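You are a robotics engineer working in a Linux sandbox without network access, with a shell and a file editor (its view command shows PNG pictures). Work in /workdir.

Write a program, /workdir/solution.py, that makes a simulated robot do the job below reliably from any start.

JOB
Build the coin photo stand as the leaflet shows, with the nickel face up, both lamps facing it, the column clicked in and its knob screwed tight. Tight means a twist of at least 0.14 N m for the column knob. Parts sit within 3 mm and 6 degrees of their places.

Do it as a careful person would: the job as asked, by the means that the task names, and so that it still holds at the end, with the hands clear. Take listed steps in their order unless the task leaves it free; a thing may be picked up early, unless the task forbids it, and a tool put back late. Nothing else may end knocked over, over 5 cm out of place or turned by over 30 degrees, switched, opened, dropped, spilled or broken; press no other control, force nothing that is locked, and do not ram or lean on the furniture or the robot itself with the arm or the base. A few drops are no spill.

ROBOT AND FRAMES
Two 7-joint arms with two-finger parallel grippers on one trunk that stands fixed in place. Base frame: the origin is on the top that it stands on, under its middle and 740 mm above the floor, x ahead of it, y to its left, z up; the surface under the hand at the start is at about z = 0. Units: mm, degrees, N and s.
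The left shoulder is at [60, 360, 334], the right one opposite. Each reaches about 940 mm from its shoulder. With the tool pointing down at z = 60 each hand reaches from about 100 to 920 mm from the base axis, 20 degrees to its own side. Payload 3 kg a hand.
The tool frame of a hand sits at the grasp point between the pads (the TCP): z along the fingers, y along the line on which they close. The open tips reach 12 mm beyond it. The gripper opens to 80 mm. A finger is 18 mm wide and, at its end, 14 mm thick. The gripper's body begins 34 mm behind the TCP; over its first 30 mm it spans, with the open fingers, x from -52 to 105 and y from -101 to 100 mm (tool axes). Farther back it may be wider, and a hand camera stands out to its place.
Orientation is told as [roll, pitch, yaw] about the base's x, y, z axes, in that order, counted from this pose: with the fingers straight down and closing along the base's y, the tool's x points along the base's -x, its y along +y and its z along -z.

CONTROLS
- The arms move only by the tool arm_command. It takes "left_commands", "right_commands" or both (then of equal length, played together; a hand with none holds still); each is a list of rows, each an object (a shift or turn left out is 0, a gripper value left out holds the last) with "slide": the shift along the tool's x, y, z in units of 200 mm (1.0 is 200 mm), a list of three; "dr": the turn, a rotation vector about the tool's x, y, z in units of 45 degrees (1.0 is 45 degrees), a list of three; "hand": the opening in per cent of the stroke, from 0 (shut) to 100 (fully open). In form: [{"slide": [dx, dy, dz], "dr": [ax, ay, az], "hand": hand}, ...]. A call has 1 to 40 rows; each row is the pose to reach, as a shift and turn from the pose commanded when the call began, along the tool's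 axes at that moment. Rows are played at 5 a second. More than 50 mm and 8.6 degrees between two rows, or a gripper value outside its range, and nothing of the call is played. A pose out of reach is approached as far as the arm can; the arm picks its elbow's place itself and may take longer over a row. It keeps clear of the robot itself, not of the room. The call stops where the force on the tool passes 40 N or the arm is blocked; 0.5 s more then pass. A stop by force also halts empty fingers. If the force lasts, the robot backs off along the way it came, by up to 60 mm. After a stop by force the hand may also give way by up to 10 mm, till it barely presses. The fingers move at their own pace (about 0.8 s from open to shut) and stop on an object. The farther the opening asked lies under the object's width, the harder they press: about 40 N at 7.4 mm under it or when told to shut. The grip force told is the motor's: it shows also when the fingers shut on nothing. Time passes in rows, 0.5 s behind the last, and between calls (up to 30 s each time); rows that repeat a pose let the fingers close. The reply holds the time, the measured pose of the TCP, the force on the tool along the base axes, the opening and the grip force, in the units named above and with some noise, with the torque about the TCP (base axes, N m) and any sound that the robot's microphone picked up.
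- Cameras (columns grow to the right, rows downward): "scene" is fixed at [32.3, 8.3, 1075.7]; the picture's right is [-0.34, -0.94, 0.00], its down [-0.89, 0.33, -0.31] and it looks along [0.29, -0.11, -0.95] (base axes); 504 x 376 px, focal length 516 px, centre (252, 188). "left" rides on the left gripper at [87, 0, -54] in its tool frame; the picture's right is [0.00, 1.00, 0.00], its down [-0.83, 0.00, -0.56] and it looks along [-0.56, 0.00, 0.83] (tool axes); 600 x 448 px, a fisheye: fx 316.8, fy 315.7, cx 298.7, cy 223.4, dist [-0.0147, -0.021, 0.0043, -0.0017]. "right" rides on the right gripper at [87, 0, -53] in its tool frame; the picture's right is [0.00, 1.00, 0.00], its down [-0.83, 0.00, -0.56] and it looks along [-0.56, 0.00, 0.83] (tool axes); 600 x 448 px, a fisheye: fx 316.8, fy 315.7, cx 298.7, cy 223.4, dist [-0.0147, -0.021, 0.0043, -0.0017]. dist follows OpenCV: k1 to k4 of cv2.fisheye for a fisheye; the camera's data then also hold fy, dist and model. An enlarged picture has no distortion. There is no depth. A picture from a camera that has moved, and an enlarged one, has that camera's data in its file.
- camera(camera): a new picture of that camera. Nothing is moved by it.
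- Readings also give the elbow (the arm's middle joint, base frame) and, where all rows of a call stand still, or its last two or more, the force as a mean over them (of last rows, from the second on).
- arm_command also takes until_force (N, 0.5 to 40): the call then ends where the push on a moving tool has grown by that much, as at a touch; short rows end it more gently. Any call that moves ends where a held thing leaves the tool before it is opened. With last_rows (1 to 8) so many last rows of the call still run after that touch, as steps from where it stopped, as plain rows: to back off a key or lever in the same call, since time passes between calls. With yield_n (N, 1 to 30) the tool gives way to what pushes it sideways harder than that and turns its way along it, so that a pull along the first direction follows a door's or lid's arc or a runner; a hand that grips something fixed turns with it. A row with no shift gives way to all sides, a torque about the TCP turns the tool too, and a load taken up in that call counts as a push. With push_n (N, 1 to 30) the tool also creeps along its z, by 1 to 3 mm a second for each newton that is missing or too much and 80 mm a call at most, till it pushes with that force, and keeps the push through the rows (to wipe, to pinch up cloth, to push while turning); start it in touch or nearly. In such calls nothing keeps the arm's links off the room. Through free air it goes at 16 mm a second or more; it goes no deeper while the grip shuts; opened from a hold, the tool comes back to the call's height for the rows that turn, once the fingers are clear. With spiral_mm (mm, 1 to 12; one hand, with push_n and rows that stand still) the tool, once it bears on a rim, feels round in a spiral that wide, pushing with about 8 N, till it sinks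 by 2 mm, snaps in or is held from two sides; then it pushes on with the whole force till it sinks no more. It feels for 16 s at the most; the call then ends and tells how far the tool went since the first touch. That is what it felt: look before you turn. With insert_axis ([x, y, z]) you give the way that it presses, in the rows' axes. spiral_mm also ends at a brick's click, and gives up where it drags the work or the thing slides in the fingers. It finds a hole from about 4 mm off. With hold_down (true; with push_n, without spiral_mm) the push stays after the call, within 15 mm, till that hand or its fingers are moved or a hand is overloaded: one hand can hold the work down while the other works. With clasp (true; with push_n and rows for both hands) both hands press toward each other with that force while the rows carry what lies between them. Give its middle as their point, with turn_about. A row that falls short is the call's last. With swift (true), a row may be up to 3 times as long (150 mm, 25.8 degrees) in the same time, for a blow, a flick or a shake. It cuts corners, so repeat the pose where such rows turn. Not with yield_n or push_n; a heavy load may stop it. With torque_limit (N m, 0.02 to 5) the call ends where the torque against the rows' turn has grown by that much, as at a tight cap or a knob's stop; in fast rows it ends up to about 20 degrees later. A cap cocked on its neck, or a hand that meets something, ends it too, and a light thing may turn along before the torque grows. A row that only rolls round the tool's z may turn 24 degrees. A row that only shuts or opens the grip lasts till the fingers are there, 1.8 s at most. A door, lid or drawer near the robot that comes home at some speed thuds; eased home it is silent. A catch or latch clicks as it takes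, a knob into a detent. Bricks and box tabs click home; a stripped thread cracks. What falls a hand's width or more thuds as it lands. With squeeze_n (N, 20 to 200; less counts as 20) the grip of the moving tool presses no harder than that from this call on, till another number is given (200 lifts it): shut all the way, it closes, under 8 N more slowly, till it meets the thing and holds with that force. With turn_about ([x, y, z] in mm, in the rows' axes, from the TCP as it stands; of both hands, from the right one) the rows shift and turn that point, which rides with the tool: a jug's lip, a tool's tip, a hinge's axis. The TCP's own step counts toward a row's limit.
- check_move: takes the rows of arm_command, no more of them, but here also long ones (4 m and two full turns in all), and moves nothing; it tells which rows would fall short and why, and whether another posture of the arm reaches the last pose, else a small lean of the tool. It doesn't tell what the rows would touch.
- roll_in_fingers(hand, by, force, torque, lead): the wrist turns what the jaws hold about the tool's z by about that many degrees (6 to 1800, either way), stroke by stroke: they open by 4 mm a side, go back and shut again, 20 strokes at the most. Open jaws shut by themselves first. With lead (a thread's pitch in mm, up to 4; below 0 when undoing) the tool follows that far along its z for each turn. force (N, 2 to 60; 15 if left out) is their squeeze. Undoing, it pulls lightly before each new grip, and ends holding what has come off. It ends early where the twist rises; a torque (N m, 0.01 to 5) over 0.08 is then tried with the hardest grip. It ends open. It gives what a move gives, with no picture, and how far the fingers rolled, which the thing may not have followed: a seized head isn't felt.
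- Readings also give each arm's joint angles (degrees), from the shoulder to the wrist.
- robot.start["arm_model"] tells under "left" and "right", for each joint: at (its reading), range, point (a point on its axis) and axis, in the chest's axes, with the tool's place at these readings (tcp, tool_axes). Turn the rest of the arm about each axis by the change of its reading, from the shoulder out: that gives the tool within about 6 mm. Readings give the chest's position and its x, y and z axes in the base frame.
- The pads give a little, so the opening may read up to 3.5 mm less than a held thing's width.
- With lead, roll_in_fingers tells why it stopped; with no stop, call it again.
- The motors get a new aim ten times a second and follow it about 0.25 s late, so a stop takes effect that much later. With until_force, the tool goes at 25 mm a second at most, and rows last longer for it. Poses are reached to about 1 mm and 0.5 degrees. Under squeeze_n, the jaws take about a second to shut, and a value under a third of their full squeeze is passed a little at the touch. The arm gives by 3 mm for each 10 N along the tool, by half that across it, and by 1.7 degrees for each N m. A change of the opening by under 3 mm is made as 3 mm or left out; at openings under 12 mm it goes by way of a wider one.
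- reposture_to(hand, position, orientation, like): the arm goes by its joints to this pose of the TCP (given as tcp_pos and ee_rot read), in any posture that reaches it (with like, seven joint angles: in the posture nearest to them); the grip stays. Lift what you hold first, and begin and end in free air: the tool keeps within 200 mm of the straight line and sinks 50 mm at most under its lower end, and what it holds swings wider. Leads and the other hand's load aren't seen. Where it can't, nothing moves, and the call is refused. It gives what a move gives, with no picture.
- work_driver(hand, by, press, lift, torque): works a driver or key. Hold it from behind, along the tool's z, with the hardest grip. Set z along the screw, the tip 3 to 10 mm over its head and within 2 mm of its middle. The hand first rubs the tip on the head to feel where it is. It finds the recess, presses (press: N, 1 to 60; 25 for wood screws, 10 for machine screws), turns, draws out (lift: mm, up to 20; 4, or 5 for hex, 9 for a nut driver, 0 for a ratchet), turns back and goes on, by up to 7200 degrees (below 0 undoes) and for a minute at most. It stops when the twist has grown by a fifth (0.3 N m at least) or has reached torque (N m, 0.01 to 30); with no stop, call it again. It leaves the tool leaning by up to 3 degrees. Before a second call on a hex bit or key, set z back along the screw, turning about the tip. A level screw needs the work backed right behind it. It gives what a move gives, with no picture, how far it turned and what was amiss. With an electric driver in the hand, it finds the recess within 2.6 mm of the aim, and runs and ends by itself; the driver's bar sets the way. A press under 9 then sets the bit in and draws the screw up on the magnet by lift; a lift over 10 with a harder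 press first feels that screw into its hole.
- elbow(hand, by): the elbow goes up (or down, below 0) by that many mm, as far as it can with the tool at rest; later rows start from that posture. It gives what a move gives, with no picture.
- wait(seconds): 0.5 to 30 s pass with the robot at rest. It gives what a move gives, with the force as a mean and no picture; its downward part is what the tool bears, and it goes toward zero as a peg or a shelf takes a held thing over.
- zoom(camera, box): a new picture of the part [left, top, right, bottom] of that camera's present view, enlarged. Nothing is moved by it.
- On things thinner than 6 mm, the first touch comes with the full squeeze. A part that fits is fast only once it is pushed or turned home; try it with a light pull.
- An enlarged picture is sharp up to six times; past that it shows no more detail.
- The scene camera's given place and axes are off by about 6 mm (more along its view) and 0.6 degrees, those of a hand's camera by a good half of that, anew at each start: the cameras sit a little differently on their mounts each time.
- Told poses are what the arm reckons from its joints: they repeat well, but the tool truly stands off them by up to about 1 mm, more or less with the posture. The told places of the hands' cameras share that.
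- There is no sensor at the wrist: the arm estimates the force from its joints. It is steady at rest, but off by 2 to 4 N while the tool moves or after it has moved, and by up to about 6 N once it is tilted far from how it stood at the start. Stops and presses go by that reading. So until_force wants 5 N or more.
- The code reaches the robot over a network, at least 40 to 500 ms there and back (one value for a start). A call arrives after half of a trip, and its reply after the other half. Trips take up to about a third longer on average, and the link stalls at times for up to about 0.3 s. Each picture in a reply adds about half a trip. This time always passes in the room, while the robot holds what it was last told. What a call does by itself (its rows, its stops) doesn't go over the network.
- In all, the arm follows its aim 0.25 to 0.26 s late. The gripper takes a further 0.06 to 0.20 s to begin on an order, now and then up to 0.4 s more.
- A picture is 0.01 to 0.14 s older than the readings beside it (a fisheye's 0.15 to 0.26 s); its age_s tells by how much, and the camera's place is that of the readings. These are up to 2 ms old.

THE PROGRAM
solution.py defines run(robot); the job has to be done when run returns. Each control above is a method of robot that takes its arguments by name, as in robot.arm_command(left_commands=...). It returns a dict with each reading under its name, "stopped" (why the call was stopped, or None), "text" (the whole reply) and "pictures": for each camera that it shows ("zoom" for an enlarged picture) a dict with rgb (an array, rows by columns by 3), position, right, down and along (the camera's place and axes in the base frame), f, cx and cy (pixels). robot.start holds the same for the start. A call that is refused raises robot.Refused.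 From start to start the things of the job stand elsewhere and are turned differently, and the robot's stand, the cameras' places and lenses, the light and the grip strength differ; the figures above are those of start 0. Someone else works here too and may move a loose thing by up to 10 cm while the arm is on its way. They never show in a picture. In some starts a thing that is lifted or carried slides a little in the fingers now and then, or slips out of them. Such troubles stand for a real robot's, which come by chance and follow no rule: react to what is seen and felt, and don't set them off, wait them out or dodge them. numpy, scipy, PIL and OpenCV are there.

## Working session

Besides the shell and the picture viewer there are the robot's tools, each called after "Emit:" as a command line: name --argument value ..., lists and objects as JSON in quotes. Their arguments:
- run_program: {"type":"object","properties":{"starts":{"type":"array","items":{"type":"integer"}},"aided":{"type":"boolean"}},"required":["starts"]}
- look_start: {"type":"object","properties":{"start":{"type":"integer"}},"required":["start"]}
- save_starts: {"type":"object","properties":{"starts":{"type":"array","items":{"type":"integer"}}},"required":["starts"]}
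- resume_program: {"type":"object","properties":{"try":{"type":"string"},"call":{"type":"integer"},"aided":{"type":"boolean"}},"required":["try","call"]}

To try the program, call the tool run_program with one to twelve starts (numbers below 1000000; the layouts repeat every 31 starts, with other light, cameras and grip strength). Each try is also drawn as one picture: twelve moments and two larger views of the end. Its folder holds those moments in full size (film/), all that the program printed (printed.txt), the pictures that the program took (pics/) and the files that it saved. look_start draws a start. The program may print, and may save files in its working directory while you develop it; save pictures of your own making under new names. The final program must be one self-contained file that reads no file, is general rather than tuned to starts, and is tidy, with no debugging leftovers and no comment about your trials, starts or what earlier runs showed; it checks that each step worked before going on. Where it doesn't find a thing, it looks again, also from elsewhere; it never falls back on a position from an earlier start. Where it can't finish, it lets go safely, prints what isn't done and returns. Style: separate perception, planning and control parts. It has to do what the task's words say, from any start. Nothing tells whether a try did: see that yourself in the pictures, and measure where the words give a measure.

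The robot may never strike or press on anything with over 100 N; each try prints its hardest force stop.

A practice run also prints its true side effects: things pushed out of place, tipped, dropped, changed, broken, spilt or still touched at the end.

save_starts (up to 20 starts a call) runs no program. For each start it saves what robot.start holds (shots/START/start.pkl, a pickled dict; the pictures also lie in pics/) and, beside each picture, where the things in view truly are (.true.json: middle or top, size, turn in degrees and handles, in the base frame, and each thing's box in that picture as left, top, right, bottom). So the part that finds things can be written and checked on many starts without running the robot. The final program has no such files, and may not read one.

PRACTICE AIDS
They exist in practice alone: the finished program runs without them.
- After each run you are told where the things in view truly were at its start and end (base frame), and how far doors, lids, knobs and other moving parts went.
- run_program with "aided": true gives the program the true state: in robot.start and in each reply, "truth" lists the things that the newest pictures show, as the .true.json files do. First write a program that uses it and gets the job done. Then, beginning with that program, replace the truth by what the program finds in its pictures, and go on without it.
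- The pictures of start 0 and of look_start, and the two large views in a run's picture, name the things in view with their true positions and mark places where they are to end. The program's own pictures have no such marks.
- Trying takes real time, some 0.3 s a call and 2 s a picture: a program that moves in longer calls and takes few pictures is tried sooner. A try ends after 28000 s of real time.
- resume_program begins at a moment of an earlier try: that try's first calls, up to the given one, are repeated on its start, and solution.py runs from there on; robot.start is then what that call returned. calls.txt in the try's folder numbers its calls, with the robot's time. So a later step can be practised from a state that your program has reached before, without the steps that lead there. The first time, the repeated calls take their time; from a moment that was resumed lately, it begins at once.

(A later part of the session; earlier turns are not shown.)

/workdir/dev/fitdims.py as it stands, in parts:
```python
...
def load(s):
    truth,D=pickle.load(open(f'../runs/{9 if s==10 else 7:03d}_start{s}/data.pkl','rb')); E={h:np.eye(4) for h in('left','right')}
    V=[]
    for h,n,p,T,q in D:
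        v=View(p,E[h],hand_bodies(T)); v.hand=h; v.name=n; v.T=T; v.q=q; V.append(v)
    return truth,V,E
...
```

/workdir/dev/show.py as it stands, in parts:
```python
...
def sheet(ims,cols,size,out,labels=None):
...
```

View /workdir/dev/m.png

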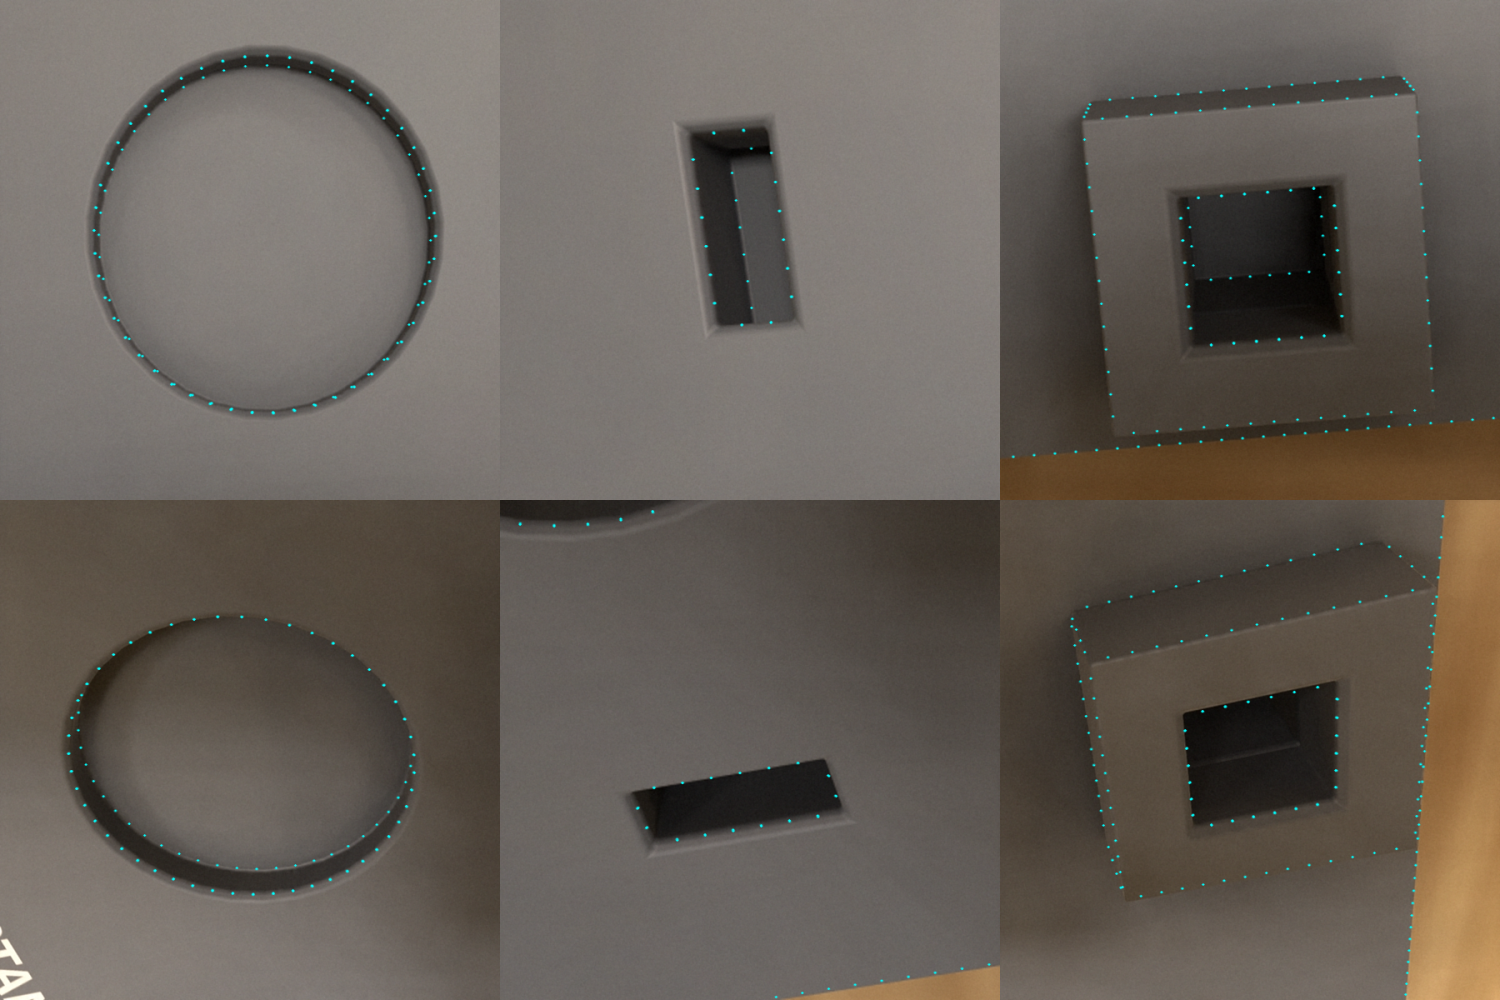

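```bash
cd /workdir; ls; ls src dev runs | head -100; cat src/a_geometry.py src/c_view.py
```

```text
dev
pics
runs
shots
solution.py
src
start0
dev:
cal.pkl
cam0.py
fd2.py
fd3.py
fd4.py
fitdims.py
grid.py
kin.py
l.py
lib0.py
m.png
m2.png
mont.py
ov.py
ov0.png
ov1.png
show.py

runs:
002_start1
003_start15
004_start15
005_start15
006_start15
006_start3
007_start15
007_start3
008_start0
008_start1
008_start10
008_start12
008_start13
008_start2
008_start3
008_start4
008_start5
008_start6
008_start8
008_start9
009_start10

src:
a_geometry.py
c_view.py
"""Builds the coin photo stand from its leaflet with two arms and their hand cameras.

The file has five parts: geometry, the shapes of the things, perception, planning and control.
Lengths are in mm, angles in degrees, poses are 4 x 4 matrices in the robot's base frame.
"""
import itertools
from dataclasses import dataclass, field
from typing import NamedTuple

import cv2
import numpy as np
from scipy import ndimage
from scipy.spatial.transform import Rotation

# ======================================================================================
# Geometry
# ======================================================================================

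X, Y, Z = np.eye(3)


def pose(position=(0, 0, 0), rotation=np.eye(3)):
    matrix = np.eye(4)
    matrix[:3, :3], matrix[:3, 3] = rotation, position
    return matrix


def shift(x=0.0, y=0.0, z=0.0):
    return pose((x, y, z))


def turn(axis, degrees=1.0):
    return pose(rotation=cv2.Rodrigues(np.radians(degrees) * np.asarray(axis, float))[0])


def inverse(matrix):
    back = matrix[:3, :3].T
    return pose(-back @ matrix[:3, 3], back)


def transform(matrix, points):
    return points @ matrix[:3, :3].T + matrix[:3, 3]


def unit(vectors):
    return vectors / (np.linalg.norm(vectors, axis=-1, keepdims=True) + 1e-12)


def rotation_vector(matrix):
    return Rotation.from_matrix(matrix[:3, :3]).as_rotvec(degrees=True)


def angle_between(a, b):
    return np.degrees(np.arccos(np.clip(np.sum(unit(a) * unit(b), axis=-1), -1, 1)))


def twist_to_pose(twist):
    """The motion given by a shift and a rotation vector."""
    return shift(*twist[:3]) @ turn(twist[3:])


def pose_to_twist(matrix):
    return np.concatenate([matrix[:3, 3], rotation_vector(matrix)])


def align(start, goal):
    """The smallest rotation that takes one direction into another."""
    return turn(unit(np.cross(start, goal)), angle_between(start, goal))


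def about(point, motion):
    """A motion that is carried out round a point instead of round the origin."""
    return pose(point) @ motion @ pose(-np.asarray(point))


class Prism(NamedTuple):
    """An upright box with half sizes a and b or, without b, a cylinder of radius a."""
    a: float
    b: float | None
    z0: float
    z1: float
    x: float = 0.0
    y: float = 0.0
    bevel: float = 0.0

    def outline(self, step, inset=0.0):
        """Points round the cross-section and the tangents there."""
        if self.b is None:
            count = max(12, int(2 * np.pi * self.a / step))
            angles = np.linspace(0, 2 * np.pi, count, endpoint=False)
            radial = np.stack([np.cos(angles), np.sin(angles), 0 * angles], 1)
            return (self.a - inset) * radial + (self.x, self.y, 0), np.cross(Z, radial)
        points, tangents = [], []
        for out, reach, along, half in ((X, self.a, Y, self.b), (Y, self.b, X, self.a)):
            steps = spread(-half + 1, half - 1, step)[:, None] * along + (self.x, self.y, 0)
            points += [steps + side * (reach - inset) * out for side in (1, -1)]
            tangents += [np.broadcast_to(along, steps.shape)] * 2
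        return np.concatenate(points), np.concatenate(tangents)

    def corners(self, inset=0.0):
        """The corners of the cross-section; for a cylinder, points round it."""
        if self.b is None:
            return self.outline(self.a / 3, inset)[0]
        signs = np.array([(1, 1, 0), (-1, 1, 0), (-1, -1, 0), (1, -1, 0)])
        return signs * (self.a - inset, self.b - inset, 0) + (self.x, self.y, 0)

    def vertices(self):
        return np.concatenate([self.corners() + z * Z for z in (self.z0, self.z1)])

    def distance(self, points):
        """The signed distance of points from the prism."""
        x, y = np.abs(points[..., 0] - self.x), np.abs(points[..., 1] - self.y)
        dz = np.maximum(self.z0 - points[..., 2], points[..., 2] - self.z1)
        gaps = (np.hypot(x, y) - self.a, dz) if self.b is None else (x - self.a, y - self.b, dz)
        outside = np.sqrt(sum(np.maximum(gap, 0) ** 2 for gap in gaps))
        return outside + np.minimum(np.maximum.reduce(gaps), 0)

    def chord(self, starts, ways):
        """How much of each segment from start to start + way lies inside, as a fraction."""
        starts = starts - (self.x, self.y, (self.z0 + self.z1) / 2)
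        ways = np.where(np.abs(ways) < 1e-6, 1e-6, ways)
        halves = np.array([self.a, self.b or self.a, (self.z1 - self.z0) / 2])
        middle, half = -starts / ways, halves / np.abs(ways)
        enter, leave = (middle - half).max(1), (middle + half).min(1)
        if self.b is None:
            square = (ways[:, :2] ** 2).sum(1)
            middle = -(starts[:, :2] * ways[:, :2]).sum(1) / square
            rest = middle ** 2 - ((starts[:, :2] ** 2).sum(1) - self.a ** 2) / square
            half = np.sqrt(np.maximum(rest, 0))
            enter, leave = np.maximum(enter, middle - half), np.minimum(leave, middle + half)
        return np.maximum(np.minimum(leave, 1) - np.maximum(enter, 0), 0)


def spread(low, high, step):
    """Evenly spaced values between two limits, about a step apart."""
    count = max(2, round((high - low) / step))
    return low + (np.arange(count) + 0.5) * (high - low) / count


class Shape:
    """A rigid shape: solid prisms less holes, with the outlines of marks on its faces."""

    def __init__(self, solids, holes=(), marks=(), step=2.5):
        self.solids, self.holes, self.step = solids, holes, step
        self.vertices = np.concatenate([solid.vertices() for solid in solids])
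        self.low, self.high = self.vertices.min(0), self.vertices.max(0)
        self.centre = (self.low + self.high) / 2
        self.radius = np.linalg.norm(self.vertices - self.centre, axis=1).max()
        lines = [line for solid in solids for line in self._outer_edges(solid)]
        lines += [line for hole in holes for line in self._inner_edges(hole)]
        lines += [(points, points, tangents) for points, tangents in marks]
        self.lines = [np.concatenate(column) for column in zip(*lines)]

    def _outer_edges(self, solid):
        """For each edge of a solid: its sharp corner, the middle of its bevel, its direction."""
        inset = solid.bevel / 2
        sharp, tangents = solid.outline(self.step)
        blunt = solid.outline(self.step, inset)[0]
        lines = [(sharp + z * Z, blunt + (z + way * inset) * Z, tangents)
                 for z, way in ((solid.z0, 1), (solid.z1, -1))]
        if solid.b is not None:
            heights = spread(solid.z0 + 1, solid.z1 - 1, self.step)[:, None] * Z
            lines += [(corner + heights, inner + heights, np.broadcast_to(Z, heights.shape))
                      for corner, inner in zip(solid.corners(), solid.corners(inset))]
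        return lines

    def _inner_edges(self, hole):
        """The edges of a hole: its floor and both borders of the bevel round its mouth."""
        wall, tangents = hole.outline(self.step)
        mouth = hole.outline(self.step, -hole.bevel)[0] + hole.z1 * Z
        return [(wall + hole.z0 * Z, wall + hole.z0 * Z, tangents), (mouth, mouth, tangents),
                (wall + hole.z1 * Z, wall + (hole.z1 - hole.bevel) * Z, tangents)]

    def edges(self, eye):
        """The edge points that can be seen from an eye, and the edges' directions there."""
        lines = [self.lines]
        for solid in self.solids:
            to_eye = eye[:2] - (solid.x, solid.y)
            if solid.b is None and np.hypot(*to_eye) > solid.a:
                heights = spread(solid.z0 + 1, solid.z1 - 1, self.step)[:, None] * Z
                swing = np.arccos(solid.a / np.hypot(*to_eye))
                for angle in np.arctan2(to_eye[1], to_eye[0]) + (swing * np.array([1, -1])):
                    side = heights + (solid.x + solid.a * np.cos(angle),
                                      solid.y + solid.a * np.sin(angle), 0)
                    lines.append((side, side, np.broadcast_to(Z, side.shape)))
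        sharp, blunt, tangents = (np.concatenate(column) for column in zip(*lines))
        seen = ~self.hides(sharp, eye)
        return blunt[seen], tangents[seen]

    def hides(self, points, eye, thickness=0.5):
        ways = eye - points
        inside = sum(solid.chord(points, ways) for solid in self.solids)
        inside = inside - sum(hole.chord(points, ways) for hole in self.holes)
        return inside * np.linalg.norm(ways, axis=1) > thickness

    def distance(self, points):
        """The signed distance from the shape with its holes filled."""
        return np.minimum.reduce([solid.distance(points) for solid in self.solids])

    def surface(self, step):
        """Points on the outer faces, about a step apart."""
        points = []
        for solid in self.solids:
            ring = np.concatenate([solid.outline(step)[0], solid.corners()])
            levels = np.linspace(solid.z0, solid.z1, int((solid.z1 - solid.z0) / step) + 2)
            points += [ring + z * Z for z in levels]
            grid = np.array([(solid.x + x, solid.y + y, z) for z in (solid.z0, solid.z1)
                             for x in spread(-solid.a, solid.a, step)
                             for y in spread(-(solid.b or solid.a), solid.b or solid.a, step)])
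            points.append(grid[solid.distance(grid) < 0.01])
        return np.concatenate(points)


@dataclass(eq=False)
class Body:
    """A shape at a place."""
    shape: Shape
    pose: np.ndarray

    @property
    def centre(self):
        return transform(self.pose, self.shape.centre)

    def distance(self, points):
        return self.shape.distance(transform(inverse(self.pose), points))

    def hides(self, points, eye, thickness=0.5):
        back = inverse(self.pose)
        return self.shape.hides(transform(back, points), transform(back, eye), thickness)


# ======================================================================================
# Perception: pictures and edges
# ======================================================================================

class View:
    """A picture from a hand camera, with the means to project into it and measure its edges."""

    def __init__(self, picture, mount_error, hand_bodies=()):
        self.rgb, self.mount_error, self.hand_bodies = picture["rgb"], mount_error, hand_bodies
        axes = np.array([picture["right"], picture["down"], picture["along"]]).T
        self.told = pose(picture["position"], Rotation.from_matrix(axes).as_matrix())
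        self.focal = np.array([picture["f"], picture.get("fy", picture["f"])])
        self.middle = np.array([picture["cx"], picture["cy"]]) - 0.5
        self.distortion = picture.get("dist")
        self.size = np.array(self.rgb.shape[1::-1])
        self.pyramid = [cv2.GaussianBlur(np.log(self.rgb.astype(np.float32) + 14), (0, 0), 0.6)]
        for _ in range(4):
            self.pyramid.append(cv2.pyrDown(self.pyramid[-1]))

    @property
    def pose(self):
        return self.told @ self.mount_error

    def project(self, points):
        local = transform(inverse(self.pose), points)
        radius = np.hypot(local[..., 0], local[..., 1]) + 1e-9
        angle = np.arctan2(radius, local[..., 2])
        if self.distortion is None:
            stretch = np.tan(np.minimum(angle, 1.5))
        else:
            stretch = angle * np.polyval([*self.distortion[::-1], 1], np.minimum(angle, 1.2) ** 2)
        return self.middle + self.focal * local[..., :2] * (stretch / radius)[..., None]

    def contains(self, pixels, margin=3):
        inside = np.all((pixels > margin) & (pixels < self.size - 1 - margin), axis=-1)
        if self.distortion is not None:
            inside &= np.linalg.norm((pixels - self.middle) / self.focal, axis=-1) < 0.97
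        return inside

    def visible(self, points, blockers=()):
        """Which points are in the picture and hidden neither by the hand nor by the blockers."""
        seen, eye = self.contains(self.project(points)), self.pose[:3, 3]
        for body in (*self.hand_bodies, *blockers):
            ways = unit(points[seen] - eye)
            if np.any(np.linalg.norm(np.cross(body.centre - eye, ways), axis=1) < body.shape.radius):
                seen[seen] = ~body.hides(points[seen], eye)
        return seen

    def edge_points(self, body, blockers=()):
        """A body's visible edge points and their directions, in the body's own frame."""
        points, tangents = body.shape.edges(transform(inverse(body.pose), self.pose[:3, 3]))
        seen = self.visible(transform(body.pose, points), blockers)
        return points[seen], tangents[seen]

    def find_edges(self, points, tangents, width):
        """Looks across each expected edge for a real one within about `width` mm.

        Returns the direction of the search, the distance found along it, how well an edge
        shows there (0 to 1) and the size of a pixel in mm.
        """
        across = unit(np.cross(points - self.pose[:3, 3], tangents))
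        pixels = self.project(points)
        along = unit(self.project(points + 0.1 * tangents) - pixels)
        normal = along[:, ::-1] * (1, -1)
        scale = np.sum((self.project(points + 0.1 * across) - pixels) * normal, axis=1) / 0.1
        normal, scale = normal * np.sign(scale)[:, None], np.abs(scale) + 1e-6
        width_px = max(width * np.median(scale), 0.8)
        step = max(0.8, width_px / 4)
        level = min(int(np.log2(step / 0.8)), len(self.pyramid) - 1)
        steps = np.arange(-int(2.5 * width_px / step) - 2, int(2.5 * width_px / step) + 3) * step
        profile = 0
        for slide in np.arange(-2, 3) * 1.3 * step:
            grid = (pixels + slide * along)[:, None] + steps[:, None] * normal[:, None]
            profile = profile + cv2.remap(self.pyramid[level], (grid / 2 ** level).astype(np.float32),
                                          None, cv2.INTER_LINEAR, borderMode=cv2.BORDER_REPLICATE)
        slope = np.linalg.norm(profile[:, 2:] - profile[:, :-2], axis=2) / 5
        before, peak, after = slope[:, :-2], slope[:, 1:-1], slope[:, 2:]
        is_peak = (peak > before) & (peak >= after)
        bend = np.where(is_peak, before - 2 * peak + after, -1)
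        where = steps[2:-2] + is_peak * step * (before - after) / (2 * bend)
        weights = is_peak * peak ** 2 / (peak ** 2 + 0.12 ** 2) * np.exp(-(where / width_px) ** 2 / 2)
        offsets = (weights ** 2 * where).sum(1) / ((weights ** 2).sum(1) + 1e-9) / scale
        return across, offsets, weights.max(1), 1 / scale


def edge_equations(view, body, edges, width, frame):
    """The normal equations for the twist, in `frame`, that brings a body onto a view's edges."""
    points, tangents = transform(body.pose, edges[0]), edges[1] @ body.pose[:3, :3].T
    if len(points) == 0:
        return np.zeros((0, 6)), np.zeros(0), np.zeros(0), np.zeros(0)
    across, offsets, strength, pixel = view.find_edges(points, tangents, width)
    across = across @ frame[:3, :3]
    lever = np.radians(np.cross(transform(inverse(frame), points), across))
    weights = strength / (0.3 ** 2 + (0.6 * pixel) ** 2 + (0.5 * width) ** 2) / 4
    return np.hstack([across, lever]), offsets, weights, strength


def fit_pose(body, views, widths, prior, spreads, blockers=(), axes=np.eye(3)):
    """Moves a body till its edges meet those in the views; returns the share that they support.

    `prior` is the expected pose and `spreads` how far it may be off, along and about `axes`.
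    """
    stiffness = np.diag(1 / np.square(spreads))
    strengths = [np.zeros(0)]
    for width in widths:
        edges = [view.edge_points(body, blockers) for view in views]
        for _ in range(3):
            frame = pose(body.centre, axes)
            back = pose_to_twist(inverse(frame) @ prior @ inverse(body.pose) @ frame)
            matrix, vector, strengths = stiffness.copy(), stiffness @ back, [np.zeros(0)]
            for view, seen in zip(views, edges):
                rows, offsets, weights, strength = edge_equations(view, body, seen, width, frame)
                matrix += rows.T @ (rows * weights[:, None])
                vector += rows.T @ (offsets * weights)
                strengths.append(strength)
            twist = np.linalg.solve(matrix, vector)
            body.pose = frame @ twist_to_pose(twist) @ inverse(frame) @ body.pose
            if np.abs(twist).max() < 0.04 * width:
                break
    strengths = np.concatenate(strengths)
    return strengths.sum() / (len(strengths) + 10)
```

```bash
cd /workdir; cat dev/lib0.py dev/kin.py; cat dev/fitdims.py dev/fd4.py dev/show.py
```

```text
import numpy as np, time, pickle
from scipy.spatial.transform import Rotation as Rot
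R0=np.diag([-1.,1,-1])
def pose(p,R=np.eye(3)):
    T=np.eye(4);T[:3,:3]=R;T[:3,3]=p;return T
def inv(T): return pose(-T[:3,:3].T@T[:3,3],T[:3,:3].T)
def rpy(a): return Rot.from_euler('xyz',a,degrees=True).as_matrix()@R0
def tool(p,yaw=0,pitch=0,roll=0): return pose(p,rpy([roll,pitch,yaw]))
MOUNT=pose([87,0,-54],np.array([[0,1,0],[-.8272,0,-.562],[-.562,0,.8272]]).T)
def look_at(pt,dist,yaw,pitch,off=-10):
    R=rpy([0,pitch,yaw]); a=np.radians(34.2+off); d=R@np.array([-np.sin(a),0,np.cos(a)])
    c=np.array(pt,float)-dist*d
    return pose(c-R@MOUNT[:3,3],R)
class Bot:
    def __init__(s,robot): s.r=robot; s.last=robot.start
    def T(s,h): return pose(s.last[h+'_tcp_pos'],rpy(s.last[h+'_ee_rot']))
    def rows(s,h,G,step=45,ang=8,n=None,hand=None):
        D=inv(s.T(h))@G; rv=Rot.from_matrix(D[:3,:3]).as_rotvec(degrees=True)
        n=n or max(1,int(np.ceil(max(np.linalg.norm(D[:3,3])/step,np.linalg.norm(rv)/ang))))
        rows=[{'slide':(D[:3,3]*i/n/200).tolist(),'dr':(rv*i/n/45).tolist()} for i in range(1,n+1)]
        if hand is not None:
            for r in rows: r['hand']=hand
        return rows
    def go(s,h,G,step=45,ang=8,hand=None,**k):
        t=time.time()
        s.last=s.r.arm_command(**{h+'_commands':s.rows(h,G,step,ang,hand=hand)},**k)
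        D=inv(G)@s.T(h)
        print('go',h,G[:3,3].round(1),'err',D[:3,3].round(1),Rot.from_matrix(D[:3,:3]).as_rotvec(degrees=True).round(1),'stop',s.last['stopped'],'q',s.last[h+'_joint angles'],'F',s.last[h+'_force'],'t %.1f rt %.1f'%(s.last['time'],time.time()-t),flush=True)
        return s.last
    def cam(s,h):
        t=time.time(); r=s.r.camera(camera=h); print('cam rt %.1f'%(time.time()-t)); return r['pictures'][h]
    def zoom_at(s,h,pt,half):
        C=s.T(h)@MOUNT; q=C[:3,:3].T@(np.array(pt)-C[:3,3]); r=np.hypot(q[0],q[1]); th=np.arctan2(r,q[2]); td=th*(1-.0147*th**2-.021*th**4)
        u=298.7+316.8*td*q[0]/r; v=223.4+315.7*td*q[1]/r; w=half/np.linalg.norm(q)*316
        box=[max(0,int(u-w*1.33)),max(0,int(v-w)),min(600,int(u+w*1.33)),min(448,int(v+w))]
        t=time.time(); p=s.r.zoom(camera=h,box=box)['pictures']['zoom']; print('zoom',box,{k:v for k,v in p.items() if k!='rgb'},'rt %.1f'%(time.time()-t)); return p
SHOULDER={'left':np.array([60.,360,334]),'right':np.array([60.,-360,334])}
QLO=np.array([-164,-99,-164,6,-164,-33,-209.]);QHI=np.array([164,99,164,174,164,179,119.])
def rot_batch(axis,a):
    c,s=np.cos(a),np.sin(a); R=np.zeros(np.shape(a)+(3,3)); i,j=(axis+1)%3,(axis+2)%3
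    R[...,axis,axis]=1;R[...,i,i]=c;R[...,j,j]=c;R[...,j,i]=s;R[...,i,j]=-s; return R
def fk(h,q):
    q=np.radians(np.asarray(q,float))*(np.array([-1,1,-1,1,-1,1,-1]) if h=='left' else 1)
    R=np.eye(3);p=SHOULDER[h];out=[]
    for k,(ax,off) in enumerate(zip((2,1,2,1,2,1,2),([0,0,0],[0,0,0],[0,0,316],[82.5,0,0],[-82.5,0,384],[0,0,0],[-88,0,0]))):
        p=p+R@np.array(off,float); R=R@rot_batch(ax,q[...,k]); out.append((p,R))
    return p+R@np.array([0,0,207.]),R
def ik(h,T,n=72):
    m=np.array([1,-1 if h=='left' else 1,1]); R=T[:3,:3]*m*m[:,None]; p=(T[:3,3]-SHOULDER[h])*m
    q7=np.radians(np.linspace(QLO[6],QHI[6],n)); R6=R@rot_batch(2,-q7)
    W=p-207*R[:,2]+88*R6[:,:,0]; d2=(W**2).sum(1)
    a,b=np.hypot(316,82.5),np.hypot(384,82.5)
    with np.errstate(invalid='ignore'):
        q4=np.arccos((d2-a*a-b*b)/(2*a*b))+np.arctan2(82.5,316)+np.arctan2(82.5,384)
        w4=np.einsum('nji,j->ni',rot_batch(1,q4),[82.5,0,316])+[-82.5,0,384]
        w6=np.einsum('nji,nj->ni',R6,W); r=np.hypot(w6[:,0],w6[:,2]); out=[]
        for s in (1,-1):
            q6=s*np.arccos(w4[:,2]/r)-np.arctan2(w6[:,0],w6[:,2])
            w5=np.einsum('nij,nj->ni',rot_batch(1,q6),w6)
            q5=np.arctan2(w4[:,1],w4[:,0])-np.arctan2(w5[:,1],w5[:,0])
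            R3=R6@rot_batch(1,-q6)@rot_batch(2,-q5)@rot_batch(1,-q4)
            for t in (1,-1):
                q2=t*np.arccos(R3[:,2,2]); q1=np.arctan2(t*R3[:,1,2],t*R3[:,0,2]); q3=np.arctan2(t*R3[:,2,1],-t*R3[:,2,0])
                q=np.degrees(np.stack([q1,q2,q3,q4,q5,q6,q7],1)); q[:,:6]=(q[:,:6]+180)%360-180; out.append(q)
    q=np.concatenate(out); return q[((q>=QLO+3)&(q<=QHI-3)).all(1)]
def best(h,T,q0=None):
    q=ik(h,T,200)
    if not len(q): return None
    c=(q[:,2]/40)**2+(q[:,4]/90)**2+(q[:,0]/90)**2+(np.maximum(0,20-np.minimum(q-QLO,QHI-q))**2).sum(1)/100
    return q[c.argmin()]
def repo(b,h,T,q=None):
    q=best(h,T) if q is None else q
    if q is None: print('no ik',T[:3,3]); return False
    t=time.time()
    try: b.last=b.r.reposture_to(hand=h,position=T[:3,3].tolist(),orientation=Rot.from_matrix(T[:3,:3]@R0).as_euler('xyz',degrees=True).tolist(),like=q.tolist())
    except b.r.Refused as e: print('refused',h,T[:3,3].round(),q.round(),e); return False
    D=inv(T)@b.T(h)
    print('repo',h,T[:3,3].round(),'err',D[:3,3].round(1),'q',q.round(),'dq',(b.last[h+'_joint angles']-q).round(1),b.last['stopped'],'t %.1f rt %.1f'%(b.last['time'],time.time()-t)); return True
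exec(open('../src/a_geometry.py').read()); exec(open('../src/c_view.py').read())
import pickle,sys
from show import *
np.set_printoptions(suppress=True,precision=2,linewidth=200)
def hand_bodies(T,w=80):
    return [Body(Shape([Prism(12,9,-8,14,0,s*(w/2+7)),Prism(13,16,-36,-8,0,s*(w/2+13))]),T) for s in (1,-1)]+[Body(Shape([Prism(24,103,-100,-33)],step=50),T)]
def draw(view,bodies,blockers=(),col=(0,255,255),im=None,k=1):
    im=cv2.resize(view.rgb,None,fx=k,fy=k,interpolation=cv2.INTER_CUBIC) if im is None else im
    for b in bodies:
        P,_=view.edge_points(b,[o for o in blockers if o is not b])
        for u,v in view.project(transform(b.pose,P)): cv2.circle(im,(int(((u+.5)*k-.5)*16),int(((v+.5)*k-.5)*16)),14,col,-1,cv2.LINE_AA,4)
    return im
def base_shape(p):
    t=p[12]
    return Shape([Prism(p[0],p[1],0,t),Prism(p[2],p[2],t,p[13],0,p[3])],[Prism(p[4],p[4],p[16],p[13],0,p[3],p[14]),Prism(p[5],None,p[6],t,0,p[7],p[15]),Prism(p[8],p[9],p[17],t,p[10],p[11],p[14]),Prism(p[8],p[9],p[17],t,-p[10],p[11],p[14])],step=4)
def load(s):
    truth,D=pickle.load(open(f'../runs/{9 if s==10 else 7:03d}_start{s}/data.pkl','rb')); E={h:np.eye(4) for h in('left','right')}
    V=[]
    for h,n,p,T,q in D:
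        v=View(p,E[h],hand_bodies(T)); v.hand=h; v.name=n; v.T=T; v.q=q; V.append(v)
    return truth,V,E
def calib(V,E,b,widths=(6,4,3,2,1,1,.6,.6,.4,.4)):
    hs=sorted({v.hand for v in V}); n=6+6*len(hs)
    for w in widths:
      for it in range(2):
        H=np.zeros((n,n)); g=np.zeros(n); frame=pose(b.centre)
        back=pose_to_twist(inverse(frame)@pose([b.pose[0,3],b.pose[1,3],0],(align(b.pose[:3,2],Z)@b.pose)[:3,:3])@inverse(b.pose)@frame); k=1/np.array([50,50,.3,.03,.03,20])**2
        H[:6,:6]=np.diag(k); g[:6]=k*back
        for i,h in enumerate(hs):
            k=1/np.array([3,3,3,.4,.4,.4])**2; H[6+6*i:12+6*i,6+6*i:12+6*i]=np.diag(k); g[6+6*i:12+6*i]=-k*pose_to_twist(E[h])
        S=[]
        for v in V:
            e=v.edge_points(b); r,o,wt,s=edge_equations(v,b,e,w,frame); r2=edge_equations(v,b,e,w,v.pose)[0]; S.append(s.mean())
            J=np.zeros((len(o),n)); J[:,:6]=r; i=hs.index(v.hand); J[:,6+6*i:12+6*i]=-r2
            H+=J.T@(J*wt[:,None]); g+=J.T@(o*wt)
        x=np.linalg.solve(H,g); b.pose=frame@twist_to_pose(x[:6])@inverse(frame)@b.pose
        for i,h in enumerate(hs): E[h][:]=E[h]@twist_to_pose(x[6+6*i:12+6*i])
    return np.array(S)
if __name__=='__main__':
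  ims=[]
  for s in (15,3):
    truth,V,E=load(s); t=[t for t in truth if 'base' in t['name']][0]
    VB=[v for v in V if v.name=='photo stand base']
    b=Body(base_shape([100,85,22,60,10.5,25,16,-15,4.5,10.5,65,-15,0,40]),shift(*t['centre'][:2],0)@turn(Z,t['yaw']))
    print(calib(VB,E,b),pose_to_twist(b.pose),t['centre'],t['yaw']); print({h:pose_to_twist(E[h]) for h in E})
    for v in VB:
        c=Body(b.shape,b.pose.copy()); sc=fit_pose(c,[v],(1,.6,.4),b.pose,[5,5,5,2,2,2]); print(v.hand,round(sc,2),pose_to_twist(inverse(b.pose)@c.pose))
    ims+=[draw(v,[b],k=2)[200:1000,200:1000] for v in VB[1:3]]
  sheet(ims,2,800,'m.png')
def ortho(v,T,c,half,size=400,grid=5,ax=(0,1)):
    k=size/(2*half); a,b=np.meshgrid((np.arange(size)+.5)/k-half,half-(np.arange(size)+.5)/k); P=np.zeros(a.shape+(3,))+c; P[...,ax[0]]+=a; P[...,ax[1]]+=b
    o=cv2.remap(v.rgb,v.project(transform(T,P)).astype('f4'),None,cv2.INTER_CUBIC).astype(float); o=(np.clip(o/np.percentile(o,97),0,1)**.7*240).astype('u1')
    for t in range(-int(half),int(half)+1):
        x=int(round((t+half)*k-.5)); L=14 if t%grid==0 else 6; m=size//2
        cv2.line(o,(x,m),(x,m+L),(0,255,255)); cv2.line(o,(m,x),(m+L,x),(0,255,255))
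    return o
from fitdims import *
def all_edges(shape,eye):
    h=shape.hides; seen=[]
    def f(p,e): seen.append(~h(p,e)); return np.zeros(len(p),bool)
    shape.hides=f; r=shape.edges(eye); del shape.hides; return r[0],r[1],seen[0]
def joint(make,p,free,inst,widths,calibrate=False,sd=1.5,fscale=False):
    """inst: (body, views, blockers, spreads, E)"""
    p0=dict(p); n=len(free)
    for w in widths:
      for it in range(2):
        sh=make(**p); ds=[make(**{**p,k:p[k]+1e-4}) for k in free]; N=n+len(inst)*20
        H=np.zeros((N,N)); g=np.zeros(N); H[:n,:n]=np.eye(n)/sd**2; g[:n]=[(p0[k]-p[k])/sd**2 for k in free]; S=[]
        for j,(b,V,bl,spr,E,prior) in enumerate(inst):
            b.shape=sh; o0=n+20*j; frame=pose(b.centre); k=1/np.square(spr); H[o0:o0+6,o0:o0+6]=np.diag(k); g[o0:o0+6]=k*pose_to_twist(inverse(frame)@prior@inverse(b.pose)@frame)
            for i,h in enumerate(('left','right')):
                k=1/np.array([4,4,8,.5,.5,.5,1 if fscale else 1e-5])**2; a=o0+6+7*i; H[a:a+7,a:a+7]=np.diag(k); g[a:a+6]=-k[:6]*pose_to_twist(E[h])*calibrate
            ss=[]
            for v in V:
                eye=transform(inverse(b.pose),v.pose[:3,3]); P,T,seen=all_edges(sh,eye); seen&=v.visible(transform(b.pose,P),bl)
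                if seen.sum()<5: continue
                e=(P[seen],T[seen]); r,o,wt,s=edge_equations(v,b,e,w,frame); ss.append(s.mean())
                J=np.zeros((len(o),N)); J[:,o0:o0+6]=r
                for i,d in enumerate(ds):
                    Q=all_edges(d,eye)[0]
                    if len(Q)==len(P): J[:,i]=(((Q-P)[seen]/1e-4)@b.pose[:3,:3].T*r[:,:3]).sum(1)
                if calibrate:
                    a=o0+6+7*(v.hand=='right'); rc=edge_equations(v,b,e,w,v.pose)[0]; J[:,a:a+6]=-rc
                    L=transform(inverse(v.pose)@b.pose,e[0]); J[:,a+6]=(rc[:,:2]*L[:,:2]).sum(1)/100
                H+=J.T@(J*wt[:,None]); g+=J.T@(o*wt)
            S.append(np.mean(ss))
        x=np.linalg.solve(H,g)
        for i,k in enumerate(free): p[k]+=x[i]
        for j,(b,V,bl,spr,E,prior) in enumerate(inst):
            o0=n+20*j; frame=pose(b.centre); b.pose=frame@twist_to_pose(x[o0:o0+6])@inverse(frame)@b.pose
            if calibrate:
                for i,h in enumerate(('left','right')):
                    E[h][:]=E[h]@twist_to_pose(x[o0+6+7*i:o0+12+7*i])
                    for v in V:
                        if v.hand==h: v.focal=v.focal*(1+x[o0+12+7*i]/100); v.fs=getattr(v,'fs',0)+x[o0+12+7*i]
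    print({k:round(float(p[k]),2) for k in free},np.array(S))
def base(a,b,t,top,boss,by,sock,sz,rec,rz,ry,sa,sb,sx,sy,slz,bev):
    return Shape([Prism(a,b,0,t),Prism(boss,boss,t,top,0,by)],[Prism(sock,sock,sz,top,0,by,bev),Prism(rec,None,rz,t,0,ry,bev),Prism(sa,sb,slz,t,sx,sy,bev),Prism(sa,sb,slz,t,-sx,sy,bev)],step=3.1)
if __name__=='__main__':
    p=dict(a=100,b=85,t=22,top=40,boss=22,by=55,sock=10.3,sz=10,rec=24.4,rz=16,ry=-22,sa=4.3,sb=10.3,sx=66,sy=-22,slz=8,bev=1.2)
    inst=[]
    for s in (15,3,10):
        truth,V,E=load(s); t=[t for t in truth if 'base' in t['name']][0]
        VB=[v for v in V if 'base' in v.name]; T=shift(*t['centre'][:2],0)@turn(Z,t['yaw']); b=Body(base(**p),T); calib(VB,E,b)
        inst.append((b,VB+[v for v in V if v.name in('rec','slot','sock')],(),[50,50,1,.1,.1,20],E,T))
    free=[k for k in p if k not in('a','b')]
    joint(base,p,free,inst,(1,.6,.4,.3,.3),True)
    for i in inst: print(pose_to_twist(i[0].pose),{h:pose_to_twist(e) for h,e in i[4].items()})
    pickle.dump([i[4] for i in inst],open('cal.pkl','wb'))
    V=inst[2][1]; sheet([draw(v,[inst[2][0]]) for v in (V[12],V[13],V[14],V[24],V[25],V[26])],3,500,'m.png')
    joint(base,p,free,inst,(.6,.4,.3,.3),True,fscale=True)
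    for i in inst: print(pose_to_twist(i[0].pose),{h:pose_to_twist(e) for h,e in i[4].items()},i[1][0].fs,i[1][-1].fs)
import pickle,cv2,numpy as np,sys
def sheet(ims,cols,size,out,labels=None):
    rows=(len(ims)+cols-1)//cols; w,h=(size,size) if np.isscalar(size) else size
    M=np.zeros((rows*h,cols*w,3),np.uint8)
    for k,i in enumerate(ims):
        s=min(w/i.shape[1],h/i.shape[0]); i=cv2.resize(i,(int(i.shape[1]*s),int(i.shape[0]*s)),interpolation=cv2.INTER_AREA if s<1 else cv2.INTER_CUBIC)
        y,x=k//cols*h,k%cols*w; M[y:y+i.shape[0],x:x+i.shape[1]]=i[:,:,::-1]
        if labels: cv2.putText(M,str(labels[k]),(x+3,y+14),0,0.45,(0,255,255),1)
    cv2.imwrite(out,M)
```

```bash
cd /workdir/dev; cat > m1.py <<'E'
from fitdims import *
truth,V,E=load(15)
print([(v.hand[0],v.name) for v in V])
for t in truth: print(t)
VV=[v for v in V if v.distortion is None and 'base' not in v.name]
sheet([v.rgb for v in VV[:30]],6,270,'m.png',[v.name for v in VV])
E
python m1.py
```

```text
[('l', 'wide'), ('l', 'coin stage'), ('l', 'nickel capsule'), ('l', 'diffuser tube'), ('l', 'plug-in lamp'), ('l', 'wide'), ('l', 'nickel capsule'), ('l', 'plug-in lamp'), ('l', 'wide'), ('l', 'coin stage'), ('l', 'diffuser tube'), ('l', 'plug-in lamp'), ('l', 'wide'), ('l', 'coin stage'), ('l', 'nickel capsule'), ('l', 'diffuser tube'), ('l', 'plug-in lamp'), ('l', 'plug-in lamp'), ('l', 'wide'), ('l', 'coin stage'), ('l', 'nickel capsule'), ('l', 'plug-in lamp'), ('l', 'plug-in lamp'), ('l', 'wide'), ('l', 'photo stand base'), ('l', 'wide'), ('l', 'photo stand base'), ('l', 'wide'), ('l', 'photo stand base'), ('l', 'wide'), ('l', 'photo stand base'), ('r', 'wide'), ('r', 'height spacer'), ('r', 'camera arm'), ('r', 'macro camera'), ('r', 'square column'), ('r', 'column knob'), ('r', 'wide'),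 ('r', 'height spacer'), ('r', 'macro camera'), ('r', 'wide'), ('r', 'height spacer'), ('r', 'camera arm'), ('r', 'macro camera'), ('r', 'square column'), ('r', 'column knob'), ('r', 'wide'), ('r', 'height spacer'), ('r', 'camera arm'), ('r', 'macro camera'), ('r', 'square column'), ('r', 'column knob'), ('r', 'wide'), ('r', 'height spacer'), ('r', 'camera arm'), ('r', 'macro camera'), ('r', 'column knob'), ('r', 'wide'), ('r', 'photo stand base'), ('r', 'wide'), ('r', 'photo stand base'), ('r', 'wide'), ('r', 'photo stand base'), ('r', 'wide'), ('r', 'photo stand base')]
{'name': 'photo stand base', 'centre': [381.0, 64.0, 20.0], 'size': [200.0, 170.0, 40.0], 'yaw': -87.0, 'tilt': 0, 'foot_top_z': [0.0, 40.0]}
{'name': 'coin stage', 'centre': [291.0, 278.0, 18.0], 'size': [48.0, 48.0, 20.0], 'yaw': 94.0, 'tilt': 0, 'foot_top_z': [8.0, 28.0]}
{'name': 'nickel capsule', 'centre': [263.0, 399.0, 13.0], 'size': [30.0, 30.0, 10.0], 'yaw': 9.0, 'tilt': 0, 'foot_top_z': [8.0, 18.0]}
{'name': 'diffuser tube', 'centre': [370.0, 259.0, 28.0], 'size': [56.0, 56.0, 40.0], 'yaw': 52.0, 'tilt': 0, 'foot_top_z': [8.0, 48.0]}
{'name': 'plug-in lamp', 'centre': [309.0, 347.0, 44.0], 'size': [36.0, 16.0, 72.0], 'yaw': -119.0, 'tilt': 0, 'foot_top_z': [8.0, 80.0]}
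{'name': 'plug-in lamp', 'centre': [168.0, 182.0, 8.0], 'size': [36.0, 16.0, 72.0], 'yaw': 131.0, 'tilt': 90, 'foot_top_z': [0.0, 16.0]}
{'name': 'height spacer', 'centre': [320.0, -372.0, 16.0], 'size': [32.0, 32.0, 75.0], 'yaw': -168.0, 'tilt': 90, 'foot_top_z': [0.0, 32.0]}
{'name': 'camera arm', 'centre': [233.0, -131.0, 18.0], 'size': [44.0, 120.0, 20.0], 'yaw': -128.0, 'tilt': 0, 'foot_top_z': [8.0, 28.0]}
{'name': 'macro camera', 'centre': [373.0, -287.0, 49.0], 'size': [40.0, 40.0, 81.0], 'yaw': -61.0, 'tilt': 0, 'foot_top_z': [8.0, 89.0]}
{'name': 'square column', 'centre': [407.0, -145.0, 80.0], 'size': [20.0, 20.0, 143.0], 'yaw': -86.0, 'tilt': 0, 'foot_top_z': [8.0, 151.0]}
{'name': 'column knob', 'centre': [213.0, -249.0, 15.0], 'size': [34.0, 34.0, 20.0], 'yaw': -38.0, 'tilt': 20, 'foot_top_z': [-2.0, 33.0]}
{'name': 'photo stand leaflet', 'centre': [627.0, 35.0, 133.0], 'size': [420.0, 193.0, 265.0], 'yaw': -79.0, 'tilt': 0, 'foot_top_z': [0.0, 265.0]}
{'name': 'stage parts board', 'centre': [334.0, 297.0, 11.0], 'size': [210.0, 220.0, 22.0], 'yaw': -89.0, 'tilt': 0, 'foot_top_z': [0.0, 23.0]}
{'name': 'camera parts board', 'centre': [341.0, -215.0, 14.0], 'size': [220.0, 240.0, 28.0], 'yaw': -86.0, 'tilt': 0, 'foot_top_z': [0.0, 28.0]}
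```

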